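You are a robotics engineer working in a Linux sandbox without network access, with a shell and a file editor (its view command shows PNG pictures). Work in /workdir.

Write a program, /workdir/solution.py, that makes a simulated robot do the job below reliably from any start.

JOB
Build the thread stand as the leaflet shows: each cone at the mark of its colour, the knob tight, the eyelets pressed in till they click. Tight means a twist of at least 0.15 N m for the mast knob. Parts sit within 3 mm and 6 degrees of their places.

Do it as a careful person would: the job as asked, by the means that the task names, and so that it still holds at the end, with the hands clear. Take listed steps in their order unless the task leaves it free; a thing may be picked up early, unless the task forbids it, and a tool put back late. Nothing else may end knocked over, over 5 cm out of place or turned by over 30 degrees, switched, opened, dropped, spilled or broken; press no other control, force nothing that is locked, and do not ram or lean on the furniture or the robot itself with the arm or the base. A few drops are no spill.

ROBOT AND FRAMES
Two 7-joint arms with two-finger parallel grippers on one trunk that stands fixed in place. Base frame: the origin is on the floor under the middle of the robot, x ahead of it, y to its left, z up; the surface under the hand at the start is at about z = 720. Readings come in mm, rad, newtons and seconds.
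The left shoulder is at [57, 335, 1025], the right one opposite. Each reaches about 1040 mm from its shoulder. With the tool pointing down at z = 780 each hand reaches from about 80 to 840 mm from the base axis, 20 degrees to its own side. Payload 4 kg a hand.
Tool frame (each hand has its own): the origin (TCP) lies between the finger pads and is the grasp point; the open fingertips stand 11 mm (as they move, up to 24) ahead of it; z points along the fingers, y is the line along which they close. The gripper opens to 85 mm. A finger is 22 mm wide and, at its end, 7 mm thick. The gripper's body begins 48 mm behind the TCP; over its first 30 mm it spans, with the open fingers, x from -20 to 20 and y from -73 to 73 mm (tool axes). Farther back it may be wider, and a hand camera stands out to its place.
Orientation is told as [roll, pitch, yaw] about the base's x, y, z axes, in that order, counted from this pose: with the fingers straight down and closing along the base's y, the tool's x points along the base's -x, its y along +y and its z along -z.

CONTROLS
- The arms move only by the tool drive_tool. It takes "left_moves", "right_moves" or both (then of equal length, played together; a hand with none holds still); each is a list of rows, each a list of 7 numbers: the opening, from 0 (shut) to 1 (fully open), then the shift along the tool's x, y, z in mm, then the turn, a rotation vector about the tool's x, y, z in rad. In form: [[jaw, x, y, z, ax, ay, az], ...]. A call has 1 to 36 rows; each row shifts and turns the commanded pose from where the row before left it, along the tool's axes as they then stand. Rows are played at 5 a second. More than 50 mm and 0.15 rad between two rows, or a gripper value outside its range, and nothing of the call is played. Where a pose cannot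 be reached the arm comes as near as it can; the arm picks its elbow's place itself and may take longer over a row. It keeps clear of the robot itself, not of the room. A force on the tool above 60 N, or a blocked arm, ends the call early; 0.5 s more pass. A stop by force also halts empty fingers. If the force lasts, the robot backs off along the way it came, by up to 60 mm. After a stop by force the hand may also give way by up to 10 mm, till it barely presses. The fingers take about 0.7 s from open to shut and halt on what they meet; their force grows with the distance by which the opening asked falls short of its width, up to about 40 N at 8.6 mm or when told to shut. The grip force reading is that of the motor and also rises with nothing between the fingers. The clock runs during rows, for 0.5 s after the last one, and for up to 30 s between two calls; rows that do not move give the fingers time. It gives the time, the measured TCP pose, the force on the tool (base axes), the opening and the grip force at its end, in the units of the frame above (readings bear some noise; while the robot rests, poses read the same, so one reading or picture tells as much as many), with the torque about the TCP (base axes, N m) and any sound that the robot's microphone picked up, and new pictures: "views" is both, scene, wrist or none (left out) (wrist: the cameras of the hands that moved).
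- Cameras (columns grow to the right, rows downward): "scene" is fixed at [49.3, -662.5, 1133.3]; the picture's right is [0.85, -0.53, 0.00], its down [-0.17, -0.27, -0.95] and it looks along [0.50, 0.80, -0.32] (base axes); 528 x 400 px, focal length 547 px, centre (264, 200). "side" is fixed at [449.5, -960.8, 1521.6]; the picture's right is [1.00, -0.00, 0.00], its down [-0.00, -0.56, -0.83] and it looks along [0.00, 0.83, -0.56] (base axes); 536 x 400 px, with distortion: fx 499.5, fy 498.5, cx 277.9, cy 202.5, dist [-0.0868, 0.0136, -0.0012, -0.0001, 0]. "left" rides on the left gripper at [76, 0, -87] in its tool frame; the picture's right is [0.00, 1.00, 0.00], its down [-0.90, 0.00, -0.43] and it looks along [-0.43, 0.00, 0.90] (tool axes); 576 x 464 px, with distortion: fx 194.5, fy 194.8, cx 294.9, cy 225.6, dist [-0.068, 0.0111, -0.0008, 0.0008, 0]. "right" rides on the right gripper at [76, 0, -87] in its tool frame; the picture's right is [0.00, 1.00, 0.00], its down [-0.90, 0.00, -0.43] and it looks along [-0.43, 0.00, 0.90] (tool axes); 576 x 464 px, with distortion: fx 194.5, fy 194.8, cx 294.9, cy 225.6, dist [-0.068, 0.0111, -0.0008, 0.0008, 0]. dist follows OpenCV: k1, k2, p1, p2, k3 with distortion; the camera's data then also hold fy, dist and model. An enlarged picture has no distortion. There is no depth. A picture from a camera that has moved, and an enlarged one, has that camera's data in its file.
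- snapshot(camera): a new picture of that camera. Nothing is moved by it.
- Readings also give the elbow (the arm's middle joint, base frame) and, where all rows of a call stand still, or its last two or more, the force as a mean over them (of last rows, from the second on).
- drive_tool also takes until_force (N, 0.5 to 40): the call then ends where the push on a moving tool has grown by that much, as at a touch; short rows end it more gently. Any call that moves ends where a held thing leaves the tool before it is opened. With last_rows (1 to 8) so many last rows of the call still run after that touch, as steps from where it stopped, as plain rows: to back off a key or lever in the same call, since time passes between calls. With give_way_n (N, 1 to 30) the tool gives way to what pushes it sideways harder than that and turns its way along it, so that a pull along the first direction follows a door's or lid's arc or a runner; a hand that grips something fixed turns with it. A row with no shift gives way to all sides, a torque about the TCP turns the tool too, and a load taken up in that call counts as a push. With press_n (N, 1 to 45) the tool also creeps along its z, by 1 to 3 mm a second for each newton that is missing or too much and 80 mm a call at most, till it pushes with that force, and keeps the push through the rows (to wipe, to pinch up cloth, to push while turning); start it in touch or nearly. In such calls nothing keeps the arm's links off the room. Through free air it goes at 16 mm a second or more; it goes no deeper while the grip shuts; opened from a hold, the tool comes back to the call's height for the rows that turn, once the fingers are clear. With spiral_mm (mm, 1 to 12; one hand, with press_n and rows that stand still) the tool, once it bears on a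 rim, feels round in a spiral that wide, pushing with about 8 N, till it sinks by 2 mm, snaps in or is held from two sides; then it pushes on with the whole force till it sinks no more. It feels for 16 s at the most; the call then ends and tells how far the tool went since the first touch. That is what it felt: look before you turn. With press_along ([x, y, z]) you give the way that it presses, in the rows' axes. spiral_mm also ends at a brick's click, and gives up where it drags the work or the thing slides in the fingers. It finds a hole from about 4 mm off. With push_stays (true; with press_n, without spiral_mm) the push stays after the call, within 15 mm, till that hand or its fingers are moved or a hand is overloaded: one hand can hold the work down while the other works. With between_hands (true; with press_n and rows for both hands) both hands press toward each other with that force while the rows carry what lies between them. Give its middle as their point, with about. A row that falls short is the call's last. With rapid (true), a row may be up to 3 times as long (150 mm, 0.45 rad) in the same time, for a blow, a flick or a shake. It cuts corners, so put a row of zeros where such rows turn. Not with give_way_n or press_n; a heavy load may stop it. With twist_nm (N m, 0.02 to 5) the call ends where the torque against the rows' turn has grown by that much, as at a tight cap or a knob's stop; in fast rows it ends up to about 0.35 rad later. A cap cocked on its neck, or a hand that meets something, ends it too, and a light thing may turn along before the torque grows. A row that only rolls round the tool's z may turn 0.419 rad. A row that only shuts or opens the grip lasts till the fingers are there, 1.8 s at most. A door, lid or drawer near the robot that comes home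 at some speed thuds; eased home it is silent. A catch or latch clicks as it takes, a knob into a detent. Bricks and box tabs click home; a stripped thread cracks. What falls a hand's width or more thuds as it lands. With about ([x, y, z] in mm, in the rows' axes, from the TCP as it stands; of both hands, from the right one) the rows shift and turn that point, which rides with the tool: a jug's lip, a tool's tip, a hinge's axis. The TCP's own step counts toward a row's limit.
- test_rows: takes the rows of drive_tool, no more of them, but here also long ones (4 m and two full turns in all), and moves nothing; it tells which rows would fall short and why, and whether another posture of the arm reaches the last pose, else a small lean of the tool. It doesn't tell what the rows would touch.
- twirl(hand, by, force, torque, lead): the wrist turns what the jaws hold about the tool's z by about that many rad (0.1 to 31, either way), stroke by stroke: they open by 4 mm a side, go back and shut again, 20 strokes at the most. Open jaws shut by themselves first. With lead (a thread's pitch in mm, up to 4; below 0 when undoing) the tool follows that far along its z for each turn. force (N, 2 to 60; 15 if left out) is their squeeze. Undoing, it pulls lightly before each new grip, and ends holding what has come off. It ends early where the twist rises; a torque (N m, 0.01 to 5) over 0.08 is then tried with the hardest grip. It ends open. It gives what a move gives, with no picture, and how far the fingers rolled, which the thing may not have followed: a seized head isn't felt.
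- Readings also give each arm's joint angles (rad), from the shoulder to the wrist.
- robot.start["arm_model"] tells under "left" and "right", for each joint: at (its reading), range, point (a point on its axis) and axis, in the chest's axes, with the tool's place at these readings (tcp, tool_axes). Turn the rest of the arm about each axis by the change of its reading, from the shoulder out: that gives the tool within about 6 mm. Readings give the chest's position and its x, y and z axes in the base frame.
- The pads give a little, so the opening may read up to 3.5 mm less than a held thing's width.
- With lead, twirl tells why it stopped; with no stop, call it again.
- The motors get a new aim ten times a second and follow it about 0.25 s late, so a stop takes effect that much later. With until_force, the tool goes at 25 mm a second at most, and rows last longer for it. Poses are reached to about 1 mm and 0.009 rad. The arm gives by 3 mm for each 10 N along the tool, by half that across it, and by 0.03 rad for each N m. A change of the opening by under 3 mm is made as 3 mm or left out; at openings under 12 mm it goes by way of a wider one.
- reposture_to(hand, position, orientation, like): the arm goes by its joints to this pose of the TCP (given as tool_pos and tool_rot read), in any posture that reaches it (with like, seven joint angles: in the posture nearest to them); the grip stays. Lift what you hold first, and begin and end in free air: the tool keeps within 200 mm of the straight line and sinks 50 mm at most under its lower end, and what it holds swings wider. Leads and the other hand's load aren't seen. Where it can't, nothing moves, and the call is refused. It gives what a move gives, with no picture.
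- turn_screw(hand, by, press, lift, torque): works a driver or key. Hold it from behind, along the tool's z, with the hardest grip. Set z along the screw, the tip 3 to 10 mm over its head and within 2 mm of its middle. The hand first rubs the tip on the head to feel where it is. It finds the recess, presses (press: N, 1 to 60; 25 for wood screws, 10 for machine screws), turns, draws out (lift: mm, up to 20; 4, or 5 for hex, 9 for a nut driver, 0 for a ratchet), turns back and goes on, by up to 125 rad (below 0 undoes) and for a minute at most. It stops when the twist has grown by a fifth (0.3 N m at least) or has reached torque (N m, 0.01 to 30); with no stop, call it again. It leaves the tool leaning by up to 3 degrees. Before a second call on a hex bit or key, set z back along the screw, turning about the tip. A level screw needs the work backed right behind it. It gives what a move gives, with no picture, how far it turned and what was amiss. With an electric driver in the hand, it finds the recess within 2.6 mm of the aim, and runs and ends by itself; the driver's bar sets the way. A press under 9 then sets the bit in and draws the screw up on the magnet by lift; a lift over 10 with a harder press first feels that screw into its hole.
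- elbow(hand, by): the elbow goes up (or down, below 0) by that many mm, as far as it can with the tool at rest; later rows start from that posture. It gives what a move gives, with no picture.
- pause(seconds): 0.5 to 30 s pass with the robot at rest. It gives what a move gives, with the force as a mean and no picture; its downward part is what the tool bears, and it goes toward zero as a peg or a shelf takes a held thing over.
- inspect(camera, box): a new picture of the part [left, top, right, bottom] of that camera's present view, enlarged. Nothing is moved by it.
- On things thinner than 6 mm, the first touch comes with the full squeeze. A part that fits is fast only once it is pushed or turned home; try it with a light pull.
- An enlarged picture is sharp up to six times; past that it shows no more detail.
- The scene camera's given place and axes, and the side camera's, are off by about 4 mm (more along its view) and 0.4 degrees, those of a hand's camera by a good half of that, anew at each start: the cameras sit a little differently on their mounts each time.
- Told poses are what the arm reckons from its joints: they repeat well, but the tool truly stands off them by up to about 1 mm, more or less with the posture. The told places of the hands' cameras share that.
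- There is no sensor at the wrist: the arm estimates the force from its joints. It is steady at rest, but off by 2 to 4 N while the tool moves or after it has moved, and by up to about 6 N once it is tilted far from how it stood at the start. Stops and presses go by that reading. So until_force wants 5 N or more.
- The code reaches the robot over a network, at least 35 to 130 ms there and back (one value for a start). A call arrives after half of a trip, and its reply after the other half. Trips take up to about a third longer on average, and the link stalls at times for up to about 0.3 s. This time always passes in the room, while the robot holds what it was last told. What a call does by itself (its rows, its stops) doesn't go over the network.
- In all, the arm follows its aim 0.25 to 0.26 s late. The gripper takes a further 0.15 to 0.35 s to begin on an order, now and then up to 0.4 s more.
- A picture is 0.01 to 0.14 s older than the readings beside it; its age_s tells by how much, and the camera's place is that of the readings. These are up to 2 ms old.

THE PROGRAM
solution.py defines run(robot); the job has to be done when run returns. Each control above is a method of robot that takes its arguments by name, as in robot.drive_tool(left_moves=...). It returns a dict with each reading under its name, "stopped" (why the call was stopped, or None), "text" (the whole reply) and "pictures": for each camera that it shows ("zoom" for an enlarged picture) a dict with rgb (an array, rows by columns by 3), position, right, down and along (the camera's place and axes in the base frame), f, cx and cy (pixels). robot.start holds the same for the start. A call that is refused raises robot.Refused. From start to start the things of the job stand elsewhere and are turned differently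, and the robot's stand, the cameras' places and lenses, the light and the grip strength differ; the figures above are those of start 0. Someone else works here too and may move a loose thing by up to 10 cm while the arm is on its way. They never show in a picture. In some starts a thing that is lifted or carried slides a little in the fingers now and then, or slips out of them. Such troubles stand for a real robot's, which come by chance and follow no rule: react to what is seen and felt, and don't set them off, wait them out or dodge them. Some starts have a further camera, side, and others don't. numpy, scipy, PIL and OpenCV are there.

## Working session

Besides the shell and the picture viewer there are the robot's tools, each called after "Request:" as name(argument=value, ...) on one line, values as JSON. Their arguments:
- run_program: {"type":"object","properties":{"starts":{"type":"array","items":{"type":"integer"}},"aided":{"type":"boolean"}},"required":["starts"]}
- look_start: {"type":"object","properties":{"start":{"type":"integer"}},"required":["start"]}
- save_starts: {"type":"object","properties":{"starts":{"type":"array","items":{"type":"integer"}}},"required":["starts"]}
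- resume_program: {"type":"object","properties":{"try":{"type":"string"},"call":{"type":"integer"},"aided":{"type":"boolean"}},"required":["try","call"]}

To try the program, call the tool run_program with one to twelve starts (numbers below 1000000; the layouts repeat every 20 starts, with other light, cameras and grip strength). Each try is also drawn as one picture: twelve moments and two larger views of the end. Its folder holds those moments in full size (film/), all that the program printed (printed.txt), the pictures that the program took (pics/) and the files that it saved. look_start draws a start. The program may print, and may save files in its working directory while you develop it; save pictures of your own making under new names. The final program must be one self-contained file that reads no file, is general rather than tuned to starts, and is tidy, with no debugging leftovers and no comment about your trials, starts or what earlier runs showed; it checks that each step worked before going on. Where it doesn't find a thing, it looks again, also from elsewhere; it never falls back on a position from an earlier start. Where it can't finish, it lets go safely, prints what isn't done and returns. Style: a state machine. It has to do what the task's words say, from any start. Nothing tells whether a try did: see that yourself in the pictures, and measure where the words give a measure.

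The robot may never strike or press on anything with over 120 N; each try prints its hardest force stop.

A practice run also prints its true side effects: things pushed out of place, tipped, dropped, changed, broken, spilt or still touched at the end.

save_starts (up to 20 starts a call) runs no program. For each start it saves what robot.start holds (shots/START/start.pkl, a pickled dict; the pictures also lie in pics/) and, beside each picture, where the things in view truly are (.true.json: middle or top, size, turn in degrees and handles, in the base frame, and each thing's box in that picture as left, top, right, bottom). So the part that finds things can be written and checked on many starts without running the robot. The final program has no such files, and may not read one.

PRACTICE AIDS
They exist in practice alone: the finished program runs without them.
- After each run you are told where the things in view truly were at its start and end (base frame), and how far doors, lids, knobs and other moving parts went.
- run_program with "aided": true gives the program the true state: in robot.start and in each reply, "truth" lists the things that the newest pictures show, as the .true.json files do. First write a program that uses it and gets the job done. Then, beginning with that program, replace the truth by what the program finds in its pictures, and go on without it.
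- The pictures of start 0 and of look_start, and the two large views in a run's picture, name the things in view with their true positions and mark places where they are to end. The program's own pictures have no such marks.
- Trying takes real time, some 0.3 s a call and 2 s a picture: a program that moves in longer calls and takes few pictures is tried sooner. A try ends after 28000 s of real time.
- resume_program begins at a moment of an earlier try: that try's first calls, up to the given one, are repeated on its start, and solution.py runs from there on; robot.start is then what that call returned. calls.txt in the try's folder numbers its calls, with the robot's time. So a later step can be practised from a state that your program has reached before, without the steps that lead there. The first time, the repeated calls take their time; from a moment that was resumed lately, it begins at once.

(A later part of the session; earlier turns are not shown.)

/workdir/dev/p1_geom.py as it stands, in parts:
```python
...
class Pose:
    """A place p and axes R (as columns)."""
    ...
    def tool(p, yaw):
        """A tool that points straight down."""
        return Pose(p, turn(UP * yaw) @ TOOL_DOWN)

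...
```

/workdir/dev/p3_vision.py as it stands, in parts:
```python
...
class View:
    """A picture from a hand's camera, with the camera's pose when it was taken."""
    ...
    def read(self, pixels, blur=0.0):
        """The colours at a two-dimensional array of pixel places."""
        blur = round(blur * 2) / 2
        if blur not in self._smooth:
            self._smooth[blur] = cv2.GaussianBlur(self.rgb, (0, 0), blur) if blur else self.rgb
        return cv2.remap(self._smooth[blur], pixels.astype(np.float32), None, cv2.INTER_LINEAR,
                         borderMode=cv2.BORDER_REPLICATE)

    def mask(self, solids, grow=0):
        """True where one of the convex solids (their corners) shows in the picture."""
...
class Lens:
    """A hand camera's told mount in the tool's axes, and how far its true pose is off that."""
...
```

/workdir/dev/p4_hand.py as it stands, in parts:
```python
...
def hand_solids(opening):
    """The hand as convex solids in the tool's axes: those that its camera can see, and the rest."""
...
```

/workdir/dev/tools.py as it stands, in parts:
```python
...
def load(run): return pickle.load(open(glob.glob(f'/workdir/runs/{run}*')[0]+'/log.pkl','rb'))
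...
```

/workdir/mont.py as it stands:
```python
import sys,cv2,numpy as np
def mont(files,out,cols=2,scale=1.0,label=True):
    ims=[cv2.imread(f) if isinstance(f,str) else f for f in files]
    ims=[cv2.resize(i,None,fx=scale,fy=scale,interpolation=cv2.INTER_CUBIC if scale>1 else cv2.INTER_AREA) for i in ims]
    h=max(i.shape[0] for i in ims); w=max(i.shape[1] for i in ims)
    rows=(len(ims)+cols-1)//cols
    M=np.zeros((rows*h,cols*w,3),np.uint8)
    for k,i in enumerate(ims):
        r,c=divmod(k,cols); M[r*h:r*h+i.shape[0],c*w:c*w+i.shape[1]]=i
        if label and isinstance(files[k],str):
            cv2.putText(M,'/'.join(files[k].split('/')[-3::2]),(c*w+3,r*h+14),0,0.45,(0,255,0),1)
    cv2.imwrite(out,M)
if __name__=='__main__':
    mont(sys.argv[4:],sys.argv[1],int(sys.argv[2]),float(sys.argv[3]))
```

Request:
run_program(starts=[2,5,6,7,8,9,10,11,12,13,15,16], aided=true)

```text
start 2: the program ran to its end; ended at 86 s after 50 calls; force stops 0; side effects: none; picture: runs/007_start2/film.png
truly, at the start (base frame, mm): thread stand base middle [495.0, -74.0, 762.0], turned -88.0 degrees; rubber pad middle [336.0, 178.0, 724.0], turned 177.0 degrees; cone holder middle [299.0, -353.0, 740.0], turned -132.0 degrees; blue thread cone middle [438.0, 163.0, 774.0], turned -110.0 degrees; rubber pad middle [332.0, 72.0, 724.0], turned 126.0 degrees; cone holder middle [274.0, -156.0, 740.0], turned -126.0 degrees; red thread cone middle [531.0, 177.0, 774.0], turned -93.0 degrees; rubber pad middle [253.0, 167.0, 724.0], turned 23.0 degrees; cone holder middle [303.0, -275.0, 740.0], turned -94.0 degrees; yellow thread cone middle [549.0, 99.0, 774.0], turned -89.0 degrees; lower mast middle [502.0, -300.0, 787.0], turned -104.0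 degrees; mast coupler middle [371.0, -213.0, 752.0], turned -115.0 degrees; threaded mast middle [547.0, -311.0, 798.0], turned -104.0 degrees; guide arm middle [362.0, -82.0, 730.0], turned -91.0 degrees; mast knob middle [580.0, -400.0, 727.0], turned 26.0 degrees; thread eyelet middle [393.0, -274.0, 752.0], turned -104.0 degrees
truly, at the end (base frame, mm): thread stand base middle [495.0, -118.0, 762.0], turned -89.0 degrees; rubber pad middle [336.0, 178.0, 724.0], turned 177.0 degrees; cone holder middle [299.0, -353.0, 740.0], turned -132.0 degrees; blue thread cone middle [438.0, 163.0, 774.0], turned -110.0 degrees; rubber pad middle [332.0, 72.0, 724.0], turned 126.0 degrees; cone holder middle [274.0, -156.0, 740.0], turned -126.0 degrees; red thread cone middle [531.0, 177.0, 774.0], turned -93.0 degrees; rubber pad middle [253.0, 167.0, 724.0], turned 23.0 degrees; cone holder middle [303.0, -275.0, 740.0], turned -94.0 degrees; yellow thread cone middle [549.0, 99.0, 774.0], turned -89.0 degrees; lower mast middle [502.0, -300.0, 787.0], turned -104.0 degrees; mast coupler middle [371.0, -213.0, 752.0], turned -115.0 degrees; threaded mast middle [547.0, -311.0, 798.0], turned -104.0 degrees; guide arm middle [362.0, -82.0, 730.0], turned -91.0 degrees; mast knob middle [580.0, -400.0, 727.0], turned 26.0 degrees; thread eyelet middle [393.0, -274.0, 752.0], turned -104.0 degrees

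start 5: the program ran to its end; ended at 79 s after 50 calls; force stops 0; side effects: none; picture: runs/007_start5/film.png
truly, at the start (base frame, mm): thread stand base middle [500.0, 80.0, 762.0], turned -87.0 degrees; rubber pad middle [280.0, 248.0, 724.0], turned -118.0 degrees; cone holder middle [618.0, -262.0, 740.0], turned 120.0 degrees; blue thread cone middle [407.0, 322.0, 774.0], turned -117.0 degrees; rubber pad middle [367.0, 240.0, 724.0], turned -90.0 degrees; cone holder middle [266.0, 52.0, 740.0], turned 178.0 degrees; red thread cone middle [716.0, 332.0, 774.0], turned 133.0 degrees; rubber pad middle [295.0, -143.0, 724.0], turned -16.0 degrees; cone holder middle [325.0, -254.0, 740.0], turned -104.0 degrees; yellow thread cone middle [526.0, 274.0, 774.0], turned -92.0 degrees; lower mast middle [486.0, -108.0, 787.0], turned -87.0 degrees; mast coupler middle [337.0, -27.0, 752.0], turned 96.0 degrees; threaded mast middle [532.0, -105.0, 798.0], turned -87.0 degrees; guide arm middle [362.0, 97.0, 730.0], turned -83.0 degrees; mast knob middle [490.0, -256.0, 727.0], turned -78.0 degrees; thread eyelet middle [375.0, -114.0, 752.0], turned -87.0 degrees
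truly, at the end (base frame, mm): thread stand base middle [500.0, 80.0, 762.0], turned -87.0 degrees; rubber pad middle [280.0, 248.0, 724.0], turned -118.0 degrees; cone holder middle [618.0, -262.0, 740.0], turned 120.0 degrees; blue thread cone middle [407.0, 322.0, 774.0], turned -117.0 degrees; rubber pad middle [367.0, 240.0, 724.0], turned -90.0 degrees; cone holder middle [266.0, 52.0, 740.0], turned 178.0 degrees; red thread cone middle [716.0, 332.0, 774.0], turned 133.0 degrees; rubber pad middle [295.0, -143.0, 724.0], turned -16.0 degrees; cone holder middle [325.0, -254.0, 740.0], turned -104.0 degrees; yellow thread cone middle [526.0, 274.0, 774.0], turned -92.0 degrees; lower mast middle [486.0, -108.0, 787.0], turned -87.0 degrees; mast coupler middle [337.0, -27.0, 752.0], turned 96.0 degrees; threaded mast middle [532.0, -105.0, 798.0], turned -87.0 degrees; guide arm middle [362.0, 97.0, 730.0], turned -83.0 degrees; mast knob middle [490.0, -256.0, 727.0], turned -78.0 degrees; thread eyelet middle [375.0, -114.0, 752.0], turned -87.0 degrees

start 6: the program ran to its end; ended at 76 s after 50 calls; force stops 0; side effects: none; picture: runs/007_start6/film.png
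truly, at the start (base frame, mm): thread stand base middle [525.0, 133.0, 762.0], turned -89.0 degrees; rubber pad middle [331.0, 354.0, 724.0], turned 149.0 degrees; cone holder middle [498.0, -202.0, 740.0], turned -18.0 degrees; blue thread cone middle [428.0, 354.0, 774.0], turned -75.0 degrees; rubber pad middle [312.0, 47.0, 724.0], turned 171.0 degrees; cone holder middle [578.0, -151.0, 740.0], turned 176.0 degrees; red thread cone middle [586.0, 388.0, 774.0], turned -98.0 degrees; rubber pad middle [384.0, 265.0, 724.0], turned 163.0 degrees; cone holder middle [332.0, -108.0, 740.0], turned 66.0 degrees; yellow thread cone middle [551.0, 310.0, 774.0], turned -87.0 degrees; lower mast middle [543.0, -42.0, 787.0], turned -91.0 degrees; mast coupler middle [373.0, -213.0, 752.0], turned -41.0 degrees; threaded mast middle [589.0, -43.0, 798.0], turned -91.0 degrees; guide arm middle [404.0, 122.0, 730.0], turned -87.0 degrees; mast knob middle [619.0, -222.0, 727.0], turned -175.0 degrees; thread eyelet middle [431.0, -40.0, 752.0], turned -91.0 degrees
truly, at the end (base frame, mm): thread stand base middle [525.0, 133.0, 762.0], turned -89.0 degrees; rubber pad middle [331.0, 354.0, 724.0], turned 149.0 degrees; cone holder middle [498.0, -202.0, 740.0], turned -18.0 degrees; blue thread cone middle [428.0, 354.0, 774.0], turned -75.0 degrees; rubber pad middle [312.0, 47.0, 724.0], turned 171.0 degrees; cone holder middle [578.0, -151.0, 740.0], turned 176.0 degrees; red thread cone middle [586.0, 388.0, 774.0], turned -98.0 degrees; rubber pad middle [384.0, 265.0, 724.0], turned 163.0 degrees; cone holder middle [332.0, -108.0, 740.0], turned 66.0 degrees; yellow thread cone middle [551.0, 310.0, 774.0], turned -87.0 degrees; lower mast middle [543.0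, -42.0, 787.0], turned -91.0 degrees; mast coupler middle [373.0, -213.0, 752.0], turned -41.0 degrees; threaded mast middle [589.0, -43.0, 798.0], turned -91.0 degrees; guide arm middle [404.0, 122.0, 730.0], turned -87.0 degrees; mast knob middle [619.0, -222.0, 727.0], turned -175.0 degrees; thread eyelet middle [431.0, -40.0, 752.0], turned -91.0 degrees

start 7: the program ran to its end; ended at 80 s after 50 calls; force stops 0; side effects: none; picture: runs/007_start7/film.png
truly, at the start (base frame, mm): thread stand base middle [486.0, 56.0, 762.0], turned -91.0 degrees; rubber pad middle [259.0, 181.0, 724.0], turned 22.0 degrees; cone holder middle [604.0, -238.0, 740.0], turned -153.0 degrees; blue thread cone middle [454.0, 309.0, 774.0], turned -106.0 degrees; rubber pad middle [353.0, 280.0, 724.0], turned -84.0 degrees; cone holder middle [266.0, -116.0, 740.0], turned -18.0 degrees; red thread cone middle [434.0, 231.0, 774.0], turned -84.0 degrees; rubber pad middle [249.0, 310.0, 724.0], turned -44.0 degrees; cone holder middle [316.0, -266.0, 740.0], turned -1.0 degrees; yellow thread cone middle [543.0, 266.0, 774.0], turned -96.0 degrees; lower mast middle [468.0, -125.0, 787.0], turned -96.0 degrees; mast coupler middle [235.0, 17.0, 752.0], turned -38.0 degrees; threaded mast middle [514.0, -130.0, 798.0], turned -96.0 degrees; guide arm middle [358.0, 68.0, 730.0], turned -87.0 degrees; mast knob middle [576.0, -295.0, 727.0], turned 12.0 degrees; thread eyelet middle [357.0, -113.0, 752.0], turned -96.0 degrees
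truly, at the end (base frame, mm): thread stand base middle [486.0, 56.0, 762.0], turned -91.0 degrees; rubber pad middle [259.0, 181.0, 724.0], turned 22.0 degrees; cone holder middle [604.0, -238.0, 740.0], turned -153.0 degrees; blue thread cone middle [454.0, 309.0, 774.0], turned -106.0 degrees; rubber pad middle [353.0, 280.0, 724.0], turned -84.0 degrees; cone holder middle [266.0, -116.0, 740.0], turned -18.0 degrees; red thread cone middle [434.0, 231.0, 774.0], turned -84.0 degrees; rubber pad middle [249.0, 310.0, 724.0], turned -44.0 degrees; cone holder middle [316.0, -266.0, 740.0], turned -1.0 degrees; yellow thread cone middle [543.0, 266.0, 774.0], turned -96.0 degrees; lower mast middle [468.0, -125.0, 787.0], turned -96.0 degrees; mast coupler middle [235.0, 17.0, 752.0], turned -38.0 degrees; threaded mast middle [514.0, -130.0, 798.0], turned -96.0 degrees; guide arm middle [358.0, 68.0, 730.0], turned -87.0 degrees; mast knob middle [576.0, -295.0, 727.0], turned 12.0 degrees; thread eyelet middle [357.0, -113.0, 752.0], turned -96.0 degrees

start 8: the program ran to its end; ended at 77 s after 50 calls; force stops 0; side effects: none; picture: runs/007_start8/film.png
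truly, at the start (base frame, mm): thread stand base middle [506.0, 22.0, 762.0], turned -96.0 degrees; rubber pad middle [251.0, 100.0, 724.0], turned -174.0 degrees; cone holder middle [261.0, -316.0, 740.0], turned -111.0 degrees; blue thread cone middle [446.0, 224.0, 774.0], turned -112.0 degrees; rubber pad middle [368.0, 290.0, 724.0], turned 180.0 degrees; cone holder middle [434.0, -274.0, 740.0], turned 107.0 degrees; red thread cone middle [537.0, 272.0, 774.0], turned -100.0 degrees; rubber pad middle [292.0, 212.0, 724.0], turned -71.0 degrees; cone holder middle [273.0, -47.0, 740.0], turned 3.0 degrees; yellow thread cone middle [532.0, 197.0, 774.0], turned -90.0 degrees; lower mast middle [416.0, -166.0, 787.0], turned -87.0 degrees; mast coupler middle [327.0, -275.0, 752.0], turned -17.0 degrees; threaded mast middle [462.0, -164.0, 798.0], turned -87.0 degrees; guide arm middle [367.0, 48.0, 730.0], turned -81.0 degrees; mast knob middle [557.0, -302.0, 727.0], turned 20.0 degrees; thread eyelet middle [305.0, -173.0, 752.0], turned -87.0 degrees
truly, at the end (base frame, mm): thread stand base middle [506.0, 22.0, 762.0], turned -96.0 degrees; rubber pad middle [251.0, 100.0, 724.0], turned -174.0 degrees; cone holder middle [261.0, -316.0, 740.0], turned -111.0 degrees; blue thread cone middle [446.0, 224.0, 774.0], turned -112.0 degrees; rubber pad middle [368.0, 290.0, 724.0], turned 180.0 degrees; cone holder middle [434.0, -274.0, 740.0], turned 107.0 degrees; red thread cone middle [537.0, 272.0, 774.0], turned -100.0 degrees; rubber pad middle [292.0, 212.0, 724.0], turned -71.0 degrees; cone holder middle [273.0, -47.0, 740.0], turned 3.0 degrees; yellow thread cone middle [532.0, 197.0, 774.0], turned -90.0 degrees; lower mast middle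 [416.0, -166.0, 787.0], turned -87.0 degrees; mast coupler middle [327.0, -275.0, 752.0], turned -17.0 degrees; threaded mast middle [462.0, -164.0, 798.0], turned -87.0 degrees; guide arm middle [367.0, 48.0, 730.0], turned -81.0 degrees; mast knob middle [557.0, -302.0, 727.0], turned 20.0 degrees; thread eyelet middle [305.0, -173.0, 752.0], turned -87.0 degrees

start 9: the program ran to its end; ended at 78 s after 50 calls; force stops 0; side effects: none; picture: runs/007_start9/film.png
truly, at the start (base frame, mm): thread stand base middle [553.0, 60.0, 762.0], turned -91.0 degrees; rubber pad middle [408.0, 284.0, 724.0], turned -129.0 degrees; cone holder middle [544.0, -266.0, 740.0], turned 88.0 degrees; blue thread cone middle [585.0, 336.0, 774.0], turned -90.0 degrees; rubber pad middle [311.0, 79.0, 724.0], turned -121.0 degrees; cone holder middle [315.0, -17.0, 740.0], turned 172.0 degrees; red thread cone middle [716.0, 344.0, 774.0], turned -7.0 degrees; rubber pad middle [317.0, 189.0, 724.0], turned 81.0 degrees; cone holder middle [397.0, -239.0, 740.0], turned -84.0 degrees; yellow thread cone middle [509.0, 244.0, 774.0], turned -117.0 degrees; lower mast middle [524.0, -110.0, 787.0], turned -90.0 degrees; mast coupler middle [611.0, -250.0, 752.0], turned -95.0 degrees; threaded mast middle [570.0, -110.0, 798.0], turned -90.0 degrees; guide arm middle [412.0, 42.0, 730.0], turned -88.0 degrees; mast knob middle [598.0, -189.0, 727.0], turned 84.0 degrees; thread eyelet middle [412.0, -110.0, 752.0], turned -90.0 degrees
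truly, at the end (base frame, mm): thread stand base middle [553.0, 60.0, 762.0], turned -91.0 degrees; rubber pad middle [408.0, 284.0, 724.0], turned -129.0 degrees; cone holder middle [544.0, -266.0, 740.0], turned 88.0 degrees; blue thread cone middle [585.0, 336.0, 774.0], turned -90.0 degrees; rubber pad middle [311.0, 79.0, 724.0], turned -121.0 degrees; cone holder middle [315.0, -17.0, 740.0], turned 172.0 degrees; red thread cone middle [716.0, 344.0, 774.0], turned -7.0 degrees; rubber pad middle [317.0, 189.0, 724.0], turned 81.0 degrees; cone holder middle [397.0, -239.0, 740.0], turned -84.0 degrees; yellow thread cone middle [509.0, 244.0, 774.0], turned -117.0 degrees; lower mast middle [524.0, -110.0, 787.0], turned -90.0 degrees; mast coupler middle [611.0, -250.0, 752.0], turned -95.0 degrees; threaded mast middle [570.0, -110.0, 798.0], turned -90.0 degrees; guide arm middle [412.0, 42.0, 730.0], turned -88.0 degrees; mast knob middle [598.0, -189.0, 727.0], turned 84.0 degrees; thread eyelet middle [412.0, -110.0, 752.0], turned -90.0 degrees

start 10: the program ran to its end; ended at 81 s after 50 calls; force stops 0; side effects: none; picture: runs/007_start10/film.png
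truly, at the start (base frame, mm): thread stand base middle [638.0, 70.0, 762.0], turned -90.0 degrees; rubber pad middle [488.0, 320.0, 724.0], turned -83.0 degrees; cone holder middle [640.0, -248.0, 740.0], turned -65.0 degrees; blue thread cone middle [607.0, 283.0, 774.0], turned -102.0 degrees; rubber pad middle [521.0, 201.0, 724.0], turned -56.0 degrees; cone holder middle [504.0, -236.0, 740.0], turned 133.0 degrees; red thread cone middle [717.0, 326.0, 774.0], turned -86.0 degrees; rubber pad middle [428.0, 191.0, 724.0], turned 108.0 degrees; cone holder middle [426.0, -237.0, 740.0], turned -101.0 degrees; yellow thread cone middle [701.0, 243.0, 774.0], turned -176.0 degrees; lower mast middle [606.0, -139.0, 787.0], turned -101.0 degrees; mast coupler middle [746.0, -285.0, 752.0], turned 39.0 degrees; threaded mast middle [651.0, -147.0, 798.0], turned -101.0 degrees; guide arm middle [503.0, 30.0, 730.0], turned -88.0 degrees; mast knob middle [759.0, -221.0, 727.0], turned -52.0 degrees; thread eyelet middle [496.0, -118.0, 752.0], turned -101.0 degrees
truly, at the end (base frame, mm): thread stand base middle [638.0, 70.0, 762.0], turned -90.0 degrees; rubber pad middle [488.0, 320.0, 724.0], turned -83.0 degrees; cone holder middle [640.0, -248.0, 740.0], turned -65.0 degrees; blue thread cone middle [607.0, 283.0, 774.0], turned -102.0 degrees; rubber pad middle [521.0, 201.0, 724.0], turned -56.0 degrees; cone holder middle [504.0, -236.0, 740.0], turned 133.0 degrees; red thread cone middle [717.0, 326.0, 774.0], turned -86.0 degrees; rubber pad middle [428.0, 191.0, 724.0], turned 108.0 degrees; cone holder middle [426.0, -237.0, 740.0], turned -101.0 degrees; yellow thread cone middle [701.0, 243.0, 774.0], turned -176.0 degrees; lower mast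 middle [606.0, -139.0, 787.0], turned -101.0 degrees; mast coupler middle [746.0, -285.0, 752.0], turned 39.0 degrees; threaded mast middle [651.0, -147.0, 798.0], turned -101.0 degrees; guide arm middle [503.0, 30.0, 730.0], turned -88.0 degrees; mast knob middle [759.0, -221.0, 727.0], turned -52.0 degrees; thread eyelet middle [496.0, -118.0, 752.0], turned -101.0 degrees

start 11: the program ran to its end; ended at 89 s after 50 calls; force stops 0; side effects: none; picture: runs/007_start11/film.png
truly, at the start (base frame, mm): thread stand base middle [480.0, -71.0, 762.0], turned -90.0 degrees; rubber pad middle [365.0, 87.0, 724.0], turned 74.0 degrees; cone holder middle [307.0, -351.0, 740.0], turned -140.0 degrees; blue thread cone middle [450.0, 112.0, 774.0], turned -81.0 degrees; rubber pad middle [236.0, 134.0, 724.0], turned 20.0 degrees; cone holder middle [287.0, -225.0, 740.0], turned -50.0 degrees; red thread cone middle [557.0, 186.0, 774.0], turned -90.0 degrees; rubber pad middle [244.0, 35.0, 724.0], turned -152.0 degrees; cone holder middle [354.0, -452.0, 740.0], turned 120.0 degrees; yellow thread cone middle [553.0, 111.0, 774.0], turned -95.0 degrees; lower mast middle [506.0, -246.0, 787.0], turned -87.0 degrees; mast coupler middle [498.0, -351.0, 752.0], turned -46.0 degrees; threaded mast middle [552.0, -244.0, 798.0], turned -87.0 degrees; guide arm middle [340.0, -77.0, 730.0], turned -91.0 degrees; mast knob middle [560.0, -328.0, 727.0], turned 86.0 degrees; thread eyelet middle [394.0, -253.0, 752.0], turned -87.0 degrees
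truly, at the end (base frame, mm): thread stand base middle [480.0, -71.0, 762.0], turned -90.0 degrees; rubber pad middle [365.0, 87.0, 724.0], turned 74.0 degrees; cone holder middle [307.0, -351.0, 740.0], turned -140.0 degrees; blue thread cone middle [450.0, 112.0, 774.0], turned -81.0 degrees; rubber pad middle [236.0, 134.0, 724.0], turned 20.0 degrees; cone holder middle [287.0, -225.0, 740.0], turned -50.0 degrees; red thread cone middle [557.0, 186.0, 774.0], turned -90.0 degrees; rubber pad middle [244.0, 35.0, 724.0], turned -152.0 degrees; cone holder middle [354.0, -452.0, 740.0], turned 120.0 degrees; yellow thread cone middle [553.0, 111.0, 774.0], turned -95.0 degrees; lower mast middle [506.0, -246.0, 787.0], turned -87.0 degrees; mast coupler middle [498.0, -351.0, 752.0], turned -46.0 degrees; threaded mast middle [552.0, -244.0, 798.0], turned -87.0 degrees; guide arm middle [340.0, -77.0, 730.0], turned -91.0 degrees; mast knob middle [560.0, -328.0, 727.0], turned 86.0 degrees; thread eyelet middle [394.0, -253.0, 752.0], turned -87.0 degrees

start 12: the program ran to its end; ended at 79 s after 50 calls; force stops 0; side effects: none; picture: runs/007_start12/film.png
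truly, at the start (base frame, mm): thread stand base middle [593.0, 120.0, 762.0], turned -100.0 degrees; rubber pad middle [459.0, 387.0, 724.0], turned -97.0 degrees; cone holder middle [356.0, -68.0, 740.0], turned -147.0 degrees; blue thread cone middle [504.0, 302.0, 774.0], turned -82.0 degrees; rubber pad middle [759.0, 394.0, 724.0], turned 102.0 degrees; cone holder middle [422.0, 7.0, 740.0], turned 116.0 degrees; red thread cone middle [612.0, 391.0, 774.0], turned -96.0 degrees; rubber pad middle [405.0, 305.0, 724.0], turned -110.0 degrees; cone holder middle [585.0, -266.0, 740.0], turned -18.0 degrees; yellow thread cone middle [619.0, 301.0, 774.0], turned -58.0 degrees; lower mast middle [586.0, -84.0, 787.0], turned -92.0 degrees; mast coupler middle [516.0, -191.0, 752.0], turned -52.0 degrees; threaded mast middle [632.0, -86.0, 798.0], turned -92.0 degrees; guide arm middle [403.0, 145.0, 730.0], turned -59.0 degrees; mast knob middle [712.0, -167.0, 727.0], turned 80.0 degrees; thread eyelet middle [474.0, -79.0, 752.0], turned -92.0 degrees
truly, at the end (base frame, mm): thread stand base middle [593.0, 120.0, 762.0], turned -100.0 degrees; rubber pad middle [459.0, 387.0, 724.0], turned -97.0 degrees; cone holder middle [356.0, -68.0, 740.0], turned -147.0 degrees; blue thread cone middle [504.0, 302.0, 774.0], turned -82.0 degrees; rubber pad middle [759.0, 394.0, 724.0], turned 102.0 degrees; cone holder middle [422.0, 7.0, 740.0], turned 116.0 degrees; red thread cone middle [612.0, 391.0, 774.0], turned -96.0 degrees; rubber pad middle [405.0, 305.0, 724.0], turned -110.0 degrees; cone holder middle [585.0, -266.0, 740.0], turned -18.0 degrees; yellow thread cone middle [619.0, 301.0, 774.0], turned -58.0 degrees; lower mast middle [586.0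, -84.0, 787.0], turned -92.0 degrees; mast coupler middle [516.0, -191.0, 752.0], turned -52.0 degrees; threaded mast middle [632.0, -86.0, 798.0], turned -92.0 degrees; guide arm middle [403.0, 145.0, 730.0], turned -59.0 degrees; mast knob middle [712.0, -167.0, 727.0], turned 80.0 degrees; thread eyelet middle [474.0, -79.0, 752.0], turned -92.0 degrees

start 13: the program ran to its end; ended at 87 s after 50 calls; force stops 0; side effects: none; picture: runs/007_start13/film.png
truly, at the start (base frame, mm): thread stand base middle [596.0, -90.0, 762.0], turned -88.0 degrees; rubber pad middle [474.0, 151.0, 724.0], turned -76.0 degrees; cone holder middle [562.0, -349.0, 740.0], turned -20.0 degrees; blue thread cone middle [468.0, 38.0, 774.0], turned -67.0 degrees; rubber pad middle [370.0, 52.0, 724.0], turned 112.0 degrees; cone holder middle [652.0, -453.0, 740.0], turned 80.0 degrees; red thread cone middle [710.0, 188.0, 774.0], turned -74.0 degrees; rubber pad middle [371.0, 161.0, 724.0], turned -59.0 degrees; cone holder middle [404.0, -274.0, 740.0], turned 115.0 degrees; yellow thread cone middle [612.0, 108.0, 774.0], turned -65.0 degrees; lower mast middle [587.0, -273.0, 787.0], turned -87.0 degrees; mast coupler middle [738.0, -370.0, 752.0], turned 89.0 degrees; threaded mast middle [633.0, -271.0, 798.0], turned -87.0 degrees; guide arm middle [410.0, -112.0, 730.0], turned -151.0 degrees; mast knob middle [514.0, -432.0, 727.0], turned 17.0 degrees; thread eyelet middle [475.0, -279.0, 752.0], turned -87.0 degrees
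truly, at the end (base frame, mm): thread stand base middle [596.0, -90.0, 762.0], turned -88.0 degrees; rubber pad middle [474.0, 151.0, 724.0], turned -76.0 degrees; cone holder middle [562.0, -349.0, 740.0], turned -20.0 degrees; blue thread cone middle [468.0, 38.0, 774.0], turned -67.0 degrees; rubber pad middle [370.0, 52.0, 724.0], turned 112.0 degrees; cone holder middle [652.0, -453.0, 740.0], turned 80.0 degrees; red thread cone middle [710.0, 188.0, 774.0], turned -74.0 degrees; rubber pad middle [371.0, 161.0, 724.0], turned -59.0 degrees; cone holder middle [404.0, -274.0, 740.0], turned 115.0 degrees; yellow thread cone middle [612.0, 108.0, 774.0], turned -65.0 degrees; lower mast middle [587.0, -273.0, 787.0], turned -87.0 degrees; mast coupler middle [738.0, -370.0, 752.0], turned 89.0 degrees; threaded mast middle [633.0, -271.0, 798.0], turned -87.0 degrees; guide arm middle [410.0, -112.0, 730.0], turned -151.0 degrees; mast knob middle [514.0, -432.0, 727.0], turned 17.0 degrees; thread eyelet middle [475.0, -279.0, 752.0], turned -87.0 degrees

start 15: the program ran to its end; ended at 81 s after 50 calls; force stops 0; side effects: none; picture: runs/007_start15/film.png
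truly, at the start (base frame, mm): thread stand base middle [653.0, 106.0, 762.0], turned -88.0 degrees; rubber pad middle [499.0, 371.0, 724.0], turned -64.0 degrees; cone holder middle [414.0, 154.0, 740.0], turned 39.0 degrees; blue thread cone middle [601.0, 356.0, 774.0], turned -97.0 degrees; rubber pad middle [535.0, 268.0, 724.0], turned 131.0 degrees; cone holder middle [446.0, -120.0, 740.0], turned 99.0 degrees; red thread cone middle [695.0, 384.0, 774.0], turned 28.0 degrees; rubber pad middle [404.0, 322.0, 724.0], turned 173.0 degrees; cone holder middle [387.0, -132.0, 740.0], turned 62.0 degrees; yellow thread cone middle [700.0, 305.0, 774.0], turned -90.0 degrees; lower mast middle [648.0, -97.0, 787.0], turned -101.0 degrees; mast coupler middle [441.0, -53.0, 752.0], turned 26.0 degrees; threaded mast middle [693.0, -106.0, 798.0], turned -101.0 degrees; guide arm middle [495.0, 122.0, 730.0], turned -91.0 degrees; mast knob middle [564.0, -210.0, 727.0], turned -111.0 degrees; thread eyelet middle [538.0, -75.0, 752.0], turned -101.0 degrees
truly, at the end (base frame, mm): thread stand base middle [653.0, 106.0, 762.0], turned -88.0 degrees; rubber pad middle [499.0, 371.0, 724.0], turned -64.0 degrees; cone holder middle [414.0, 154.0, 740.0], turned 39.0 degrees; blue thread cone middle [601.0, 356.0, 774.0], turned -97.0 degrees; rubber pad middle [535.0, 268.0, 724.0], turned 131.0 degrees; cone holder middle [446.0, -120.0, 740.0], turned 99.0 degrees; red thread cone middle [695.0, 384.0, 774.0], turned 28.0 degrees; rubber pad middle [404.0, 322.0, 724.0], turned 173.0 degrees; cone holder middle [387.0, -132.0, 740.0], turned 62.0 degrees; yellow thread cone middle [700.0, 305.0, 774.0], turned -90.0 degrees; lower mast middle [648.0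, -97.0, 787.0], turned -101.0 degrees; mast coupler middle [441.0, -53.0, 752.0], turned 26.0 degrees; threaded mast middle [693.0, -106.0, 798.0], turned -101.0 degrees; guide arm middle [495.0, 122.0, 730.0], turned -91.0 degrees; mast knob middle [564.0, -210.0, 727.0], turned -111.0 degrees; thread eyelet middle [538.0, -75.0, 752.0], turned -101.0 degrees

start 16: the program ran to its end; ended at 78 s after 50 calls; force stops 0; side effects: none; picture: runs/007_start16/film.png
truly, at the start (base frame, mm): thread stand base middle [461.0, 58.0, 762.0], turned -90.0 degrees; rubber pad middle [333.0, 335.0, 724.0], turned -80.0 degrees; cone holder middle [318.0, -126.0, 740.0], turned -149.0 degrees; blue thread cone middle [440.0, 325.0, 774.0], turned 179.0 degrees; rubber pad middle [367.0, 238.0, 724.0], turned -87.0 degrees; cone holder middle [253.0, -156.0, 740.0], turned 137.0 degrees; red thread cone middle [524.0, 323.0, 774.0], turned -102.0 degrees; rubber pad middle [247.0, 330.0, 724.0], turned -167.0 degrees; cone holder middle [299.0, 229.0, 740.0], turned -53.0 degrees; yellow thread cone middle [441.0, 249.0, 774.0], turned -86.0 degrees; lower mast middle [498.0, -150.0, 787.0], turned -91.0 degrees; mast coupler middle [364.0, -282.0, 752.0], turned -162.0 degrees; threaded mast middle [544.0, -151.0, 798.0], turned -91.0 degrees; guide arm middle [248.0, 74.0, 730.0], turned 62.0 degrees; mast knob middle [613.0, -179.0, 727.0], turned -35.0 degrees; thread eyelet middle [386.0, -147.0, 752.0], turned -91.0 degrees
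truly, at the end (base frame, mm): thread stand base middle [461.0, 58.0, 762.0], turned -90.0 degrees; rubber pad middle [333.0, 335.0, 724.0], turned -80.0 degrees; cone holder middle [318.0, -126.0, 740.0], turned -149.0 degrees; blue thread cone middle [440.0, 325.0, 774.0], turned 179.0 degrees; rubber pad middle [367.0, 238.0, 724.0], turned -87.0 degrees; cone holder middle [253.0, -156.0, 740.0], turned 137.0 degrees; red thread cone middle [524.0, 323.0, 774.0], turned -102.0 degrees; rubber pad middle [247.0, 330.0, 724.0], turned -167.0 degrees; cone holder middle [299.0, 229.0, 740.0], turned -53.0 degrees; yellow thread cone middle [441.0, 249.0, 774.0], turned -86.0 degrees; lower mast middle [498.0, -150.0, 787.0], turned -91.0 degrees; mast coupler middle [364.0, -282.0, 752.0], turned -162.0 degrees; threaded mast middle [544.0, -151.0, 798.0], turned -91.0 degrees; guide arm middle [248.0, 74.0, 730.0], turned 62.0 degrees; mast knob middle [613.0, -179.0, 727.0], turned -35.0 degrees; thread eyelet middle [386.0, -147.0, 752.0], turned -91.0 degrees
```

Request:
run_program(starts=[14,17,18,19], aided=true)

```text
start 14: the program ran to its end; ended at 77 s after 50 calls; force stops 0; side effects: none; picture: runs/008_start14/film.png
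truly, at the start (base frame, mm): thread stand base middle [498.0, 14.0, 762.0], turned -93.0 degrees; rubber pad middle [380.0, 272.0, 724.0], turned 10.0 degrees; cone holder middle [256.0, -94.0, 740.0], turned 34.0 degrees; blue thread cone middle [461.0, 225.0, 774.0], turned -90.0 degrees; rubber pad middle [263.0, -6.0, 724.0], turned 50.0 degrees; cone holder middle [292.0, -255.0, 740.0], turned 64.0 degrees; red thread cone middle [541.0, 279.0, 774.0], turned -100.0 degrees; rubber pad middle [268.0, 124.0, 724.0], turned 49.0 degrees; cone holder middle [573.0, -286.0, 740.0], turned -13.0 degrees; yellow thread cone middle [551.0, 202.0, 774.0], turned -85.0 degrees; lower mast middle [470.0, -201.0, 787.0], turned -88.0 degrees; mast coupler middle [424.0, -321.0, 752.0], turned 1.0 degrees; threaded mast middle [516.0, -199.0, 798.0], turned -88.0 degrees; guide arm middle [361.0, -36.0, 730.0], turned -91.0 degrees; mast knob middle [469.0, -300.0, 727.0], turned 23.0 degrees; thread eyelet middle [358.0, -205.0, 752.0], turned -88.0 degrees
truly, at the end (base frame, mm): thread stand base middle [498.0, 14.0, 762.0], turned -93.0 degrees; rubber pad middle [380.0, 272.0, 724.0], turned 10.0 degrees; cone holder middle [256.0, -94.0, 740.0], turned 34.0 degrees; blue thread cone middle [461.0, 225.0, 774.0], turned -90.0 degrees; rubber pad middle [263.0, -6.0, 724.0], turned 50.0 degrees; cone holder middle [292.0, -255.0, 740.0], turned 64.0 degrees; red thread cone middle [541.0, 279.0, 774.0], turned -100.0 degrees; rubber pad middle [268.0, 124.0, 724.0], turned 49.0 degrees; cone holder middle [573.0, -286.0, 740.0], turned -13.0 degrees; yellow thread cone middle [551.0, 202.0, 774.0], turned -85.0 degrees; lower mast middle [470.0, -201.0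, 787.0], turned -88.0 degrees; mast coupler middle [424.0, -321.0, 752.0], turned 1.0 degrees; threaded mast middle [516.0, -199.0, 798.0], turned -88.0 degrees; guide arm middle [361.0, -36.0, 730.0], turned -91.0 degrees; mast knob middle [469.0, -300.0, 727.0], turned 23.0 degrees; thread eyelet middle [358.0, -205.0, 752.0], turned -88.0 degrees

start 17: the program ran to its end; ended at 91 s after 50 calls; force stops 0; side effects: none; picture: runs/008_start17/film.png
truly, at the start (base frame, mm): thread stand base middle [475.0, -39.0, 762.0], turned -88.0 degrees; rubber pad middle [327.0, 220.0, 724.0], turned -103.0 degrees; cone holder middle [257.0, -241.0, 740.0], turned 127.0 degrees; blue thread cone middle [450.0, 188.0, 774.0], turned -101.0 degrees; rubber pad middle [361.0, 138.0, 724.0], turned -103.0 degrees; cone holder middle [266.0, 27.0, 740.0], turned -15.0 degrees; red thread cone middle [621.0, 234.0, 774.0], turned 100.0 degrees; rubber pad middle [242.0, 146.0, 724.0], turned 162.0 degrees; cone holder middle [359.0, -430.0, 740.0], turned 56.0 degrees; yellow thread cone middle [530.0, 151.0, 774.0], turned -82.0 degrees; lower mast middle [488.0, -239.0, 787.0], turned -85.0 degrees; mast coupler middle [385.0, -369.0, 752.0], turned -12.0 degrees; threaded mast middle [533.0, -234.0, 798.0], turned -85.0 degrees; guide arm middle [354.0, -28.0, 730.0], turned -87.0 degrees; mast knob middle [476.0, -314.0, 727.0], turned -110.0 degrees; thread eyelet middle [376.0, -249.0, 752.0], turned -85.0 degrees
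truly, at the end (base frame, mm): thread stand base middle [475.0, -39.0, 762.0], turned -88.0 degrees; rubber pad middle [327.0, 220.0, 724.0], turned -103.0 degrees; cone holder middle [257.0, -241.0, 740.0], turned 127.0 degrees; blue thread cone middle [450.0, 188.0, 774.0], turned -101.0 degrees; rubber pad middle [361.0, 138.0, 724.0], turned -103.0 degrees; cone holder middle [266.0, 27.0, 740.0], turned -15.0 degrees; red thread cone middle [621.0, 234.0, 774.0], turned 100.0 degrees; rubber pad middle [242.0, 146.0, 724.0], turned 162.0 degrees; cone holder middle [359.0, -430.0, 740.0], turned 56.0 degrees; yellow thread cone middle [530.0, 151.0, 774.0], turned -82.0 degrees; lower mast middle [488.0, -239.0, 787.0], turned -85.0 degrees; mast coupler middle [385.0, -369.0, 752.0], turned -12.0 degrees; threaded mast middle [533.0, -234.0, 798.0], turned -85.0 degrees; guide arm middle [354.0, -28.0, 730.0], turned -87.0 degrees; mast knob middle [476.0, -314.0, 727.0], turned -110.0 degrees; thread eyelet middle [376.0, -249.0, 752.0], turned -85.0 degrees

start 18: the program ran to its end; ended at 78 s after 50 calls; force stops 0; side effects: none; picture: runs/008_start18/film.png
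truly, at the start (base frame, mm): thread stand base middle [546.0, 20.0, 762.0], turned -91.0 degrees; rubber pad middle [391.0, 270.0, 724.0], turned -95.0 degrees; cone holder middle [391.0, -290.0, 740.0], turned -77.0 degrees; blue thread cone middle [414.0, 174.0, 774.0], turned 175.0 degrees; rubber pad middle [294.0, 101.0, 724.0], turned 71.0 degrees; cone holder middle [650.0, -314.0, 740.0], turned 81.0 degrees; red thread cone middle [509.0, 225.0, 774.0], turned 98.0 degrees; rubber pad middle [301.0, 217.0, 724.0], turned -31.0 degrees; cone holder middle [328.0, -134.0, 740.0], turned -161.0 degrees; yellow thread cone middle [590.0, 194.0, 774.0], turned -88.0 degrees; lower mast middle [512.0, -204.0, 787.0], turned -109.0 degrees; mast coupler middle [300.0, -48.0, 752.0], turned 145.0 degrees; threaded mast middle [555.0, -219.0, 798.0], turned -109.0 degrees; guide arm middle [412.0, 26.0, 730.0], turned -96.0 degrees; mast knob middle [530.0, -286.0, 727.0], turned -110.0 degrees; thread eyelet middle [406.0, -167.0, 752.0], turned -109.0 degrees
truly, at the end (base frame, mm): thread stand base middle [546.0, 20.0, 762.0], turned -91.0 degrees; rubber pad middle [391.0, 270.0, 724.0], turned -95.0 degrees; cone holder middle [391.0, -290.0, 740.0], turned -77.0 degrees; blue thread cone middle [414.0, 174.0, 774.0], turned 175.0 degrees; rubber pad middle [294.0, 101.0, 724.0], turned 71.0 degrees; cone holder middle [650.0, -314.0, 740.0], turned 81.0 degrees; red thread cone middle [509.0, 225.0, 774.0], turned 98.0 degrees; rubber pad middle [301.0, 217.0, 724.0], turned -31.0 degrees; cone holder middle [328.0, -134.0, 740.0], turned -161.0 degrees; yellow thread cone middle [590.0, 194.0, 774.0], turned -88.0 degrees; lower mast middle [512.0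, -204.0, 787.0], turned -109.0 degrees; mast coupler middle [300.0, -48.0, 752.0], turned 145.0 degrees; threaded mast middle [555.0, -219.0, 798.0], turned -109.0 degrees; guide arm middle [412.0, 26.0, 730.0], turned -96.0 degrees; mast knob middle [530.0, -286.0, 727.0], turned -110.0 degrees; thread eyelet middle [406.0, -167.0, 752.0], turned -109.0 degrees

start 19: the program ran to its end; ended at 75 s after 50 calls; force stops 0; side effects: none; picture: runs/008_start19/film.png
truly, at the start (base frame, mm): thread stand base middle [494.0, 25.0, 762.0], turned -95.0 degrees; rubber pad middle [264.0, 279.0, 724.0], turned -13.0 degrees; cone holder middle [308.0, -171.0, 740.0], turned 166.0 degrees; blue thread cone middle [400.0, 201.0, 774.0], turned -92.0 degrees; rubber pad middle [427.0, 280.0, 724.0], turned -9.0 degrees; cone holder middle [302.0, -282.0, 740.0], turned 177.0 degrees; red thread cone middle [535.0, 274.0, 774.0], turned -98.0 degrees; rubber pad middle [257.0, 2.0, 724.0], turned -162.0 degrees; cone holder middle [323.0, 145.0, 740.0], turned 50.0 degrees; yellow thread cone middle [498.0, 194.0, 774.0], turned -93.0 degrees; lower mast middle [510.0, -158.0, 787.0], turned -92.0 degrees; mast coupler middle [500.0, -236.0, 752.0], turned 30.0 degrees; threaded mast middle [556.0, -160.0, 798.0], turned -92.0 degrees; guide arm middle [353.0, 9.0, 730.0], turned -89.0 degrees; mast knob middle [530.0, -320.0, 727.0], turned -72.0 degrees; thread eyelet middle [398.0, -155.0, 752.0], turned -92.0 degrees
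truly, at the end (base frame, mm): thread stand base middle [494.0, 25.0, 762.0], turned -95.0 degrees; rubber pad middle [264.0, 279.0, 724.0], turned -13.0 degrees; cone holder middle [308.0, -171.0, 740.0], turned 166.0 degrees; blue thread cone middle [400.0, 201.0, 774.0], turned -92.0 degrees; rubber pad middle [427.0, 280.0, 724.0], turned -9.0 degrees; cone holder middle [302.0, -282.0, 740.0], turned 177.0 degrees; red thread cone middle [535.0, 274.0, 774.0], turned -98.0 degrees; rubber pad middle [257.0, 2.0, 724.0], turned -162.0 degrees; cone holder middle [323.0, 145.0, 740.0], turned 50.0 degrees; yellow thread cone middle [498.0, 194.0, 774.0], turned -93.0 degrees; lower mast middle [510.0, -158.0, 787.0], turned -92.0 degrees; mast coupler middle [500.0, -236.0, 752.0], turned 30.0 degrees; threaded mast middle [556.0, -160.0, 798.0], turned -92.0 degrees; guide arm middle [353.0, 9.0, 730.0], turned -89.0 degrees; mast knob middle [530.0, -320.0, 727.0], turned -72.0 degrees; thread eyelet middle [398.0, -155.0, 752.0], turned -92.0 degrees
```

```bash
cd /workdir/dev; cat >> tools.py <<'E'
exec(open('/workdir/dev/p4_hand.py').read())
def views(run,lens=None):
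    """views of a logged run, e.g. '007_start2'"""
    L=pickle.load(open(glob.glob(f'/workdir/runs/{run}')[0]+'/log.pkl','rb')); out=[]
    for e in L:
        p=dict(e['pic']); p['rgb']=cv2.imdecode(np.frombuffer(p['rgb'],np.uint8),1)
        if lens is None: l=Lens(Pose(*e['mount'])); l.error=Pose(*e['err'])
        else:
            l=lens.setdefault(e['hand'],Lens(Pose(*e['mount'])))
        v=View(p,l); v.tag=e['tag']; v.hand=e['hand']; v.width=e['width']; v.t=e.get('t'); v.fits=e.get('fits',[]); v.hand_shape=[v.tool(s) for s in hand_solids(e['width'])[0]]; out.append(v)
    return out
def truths(s):
    T={}
    for f in glob.glob(f'/workdir/shots/{s%20}/pics/*.true.json'):
        for t in json.load(open(f))['things']: T[(t['name'],tuple(t['centre']))]=t
    return list(T.values())
def bgr(v): return np.ascontiguousarray(v.rgb[:,:,::-1]).astype(np.uint8)
E
python3 - <<'E'
from tools import *
V=views('00[678]_start12')
ims=[]
for v in [v for v in V if v.tag=='survey']+[v for v in V if v.tag=='calib'][1:4]:
    im=bgr(v); m=v.mask(v.hand_shape).astype(np.uint8); cv2.drawContours(im,cv2.findContours(m,0,1)[0],-1,(0,255,0),1); ims.append(im)
mont(ims,'/tmp/m.png',3,1)
E
```

```text
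(no output)
```

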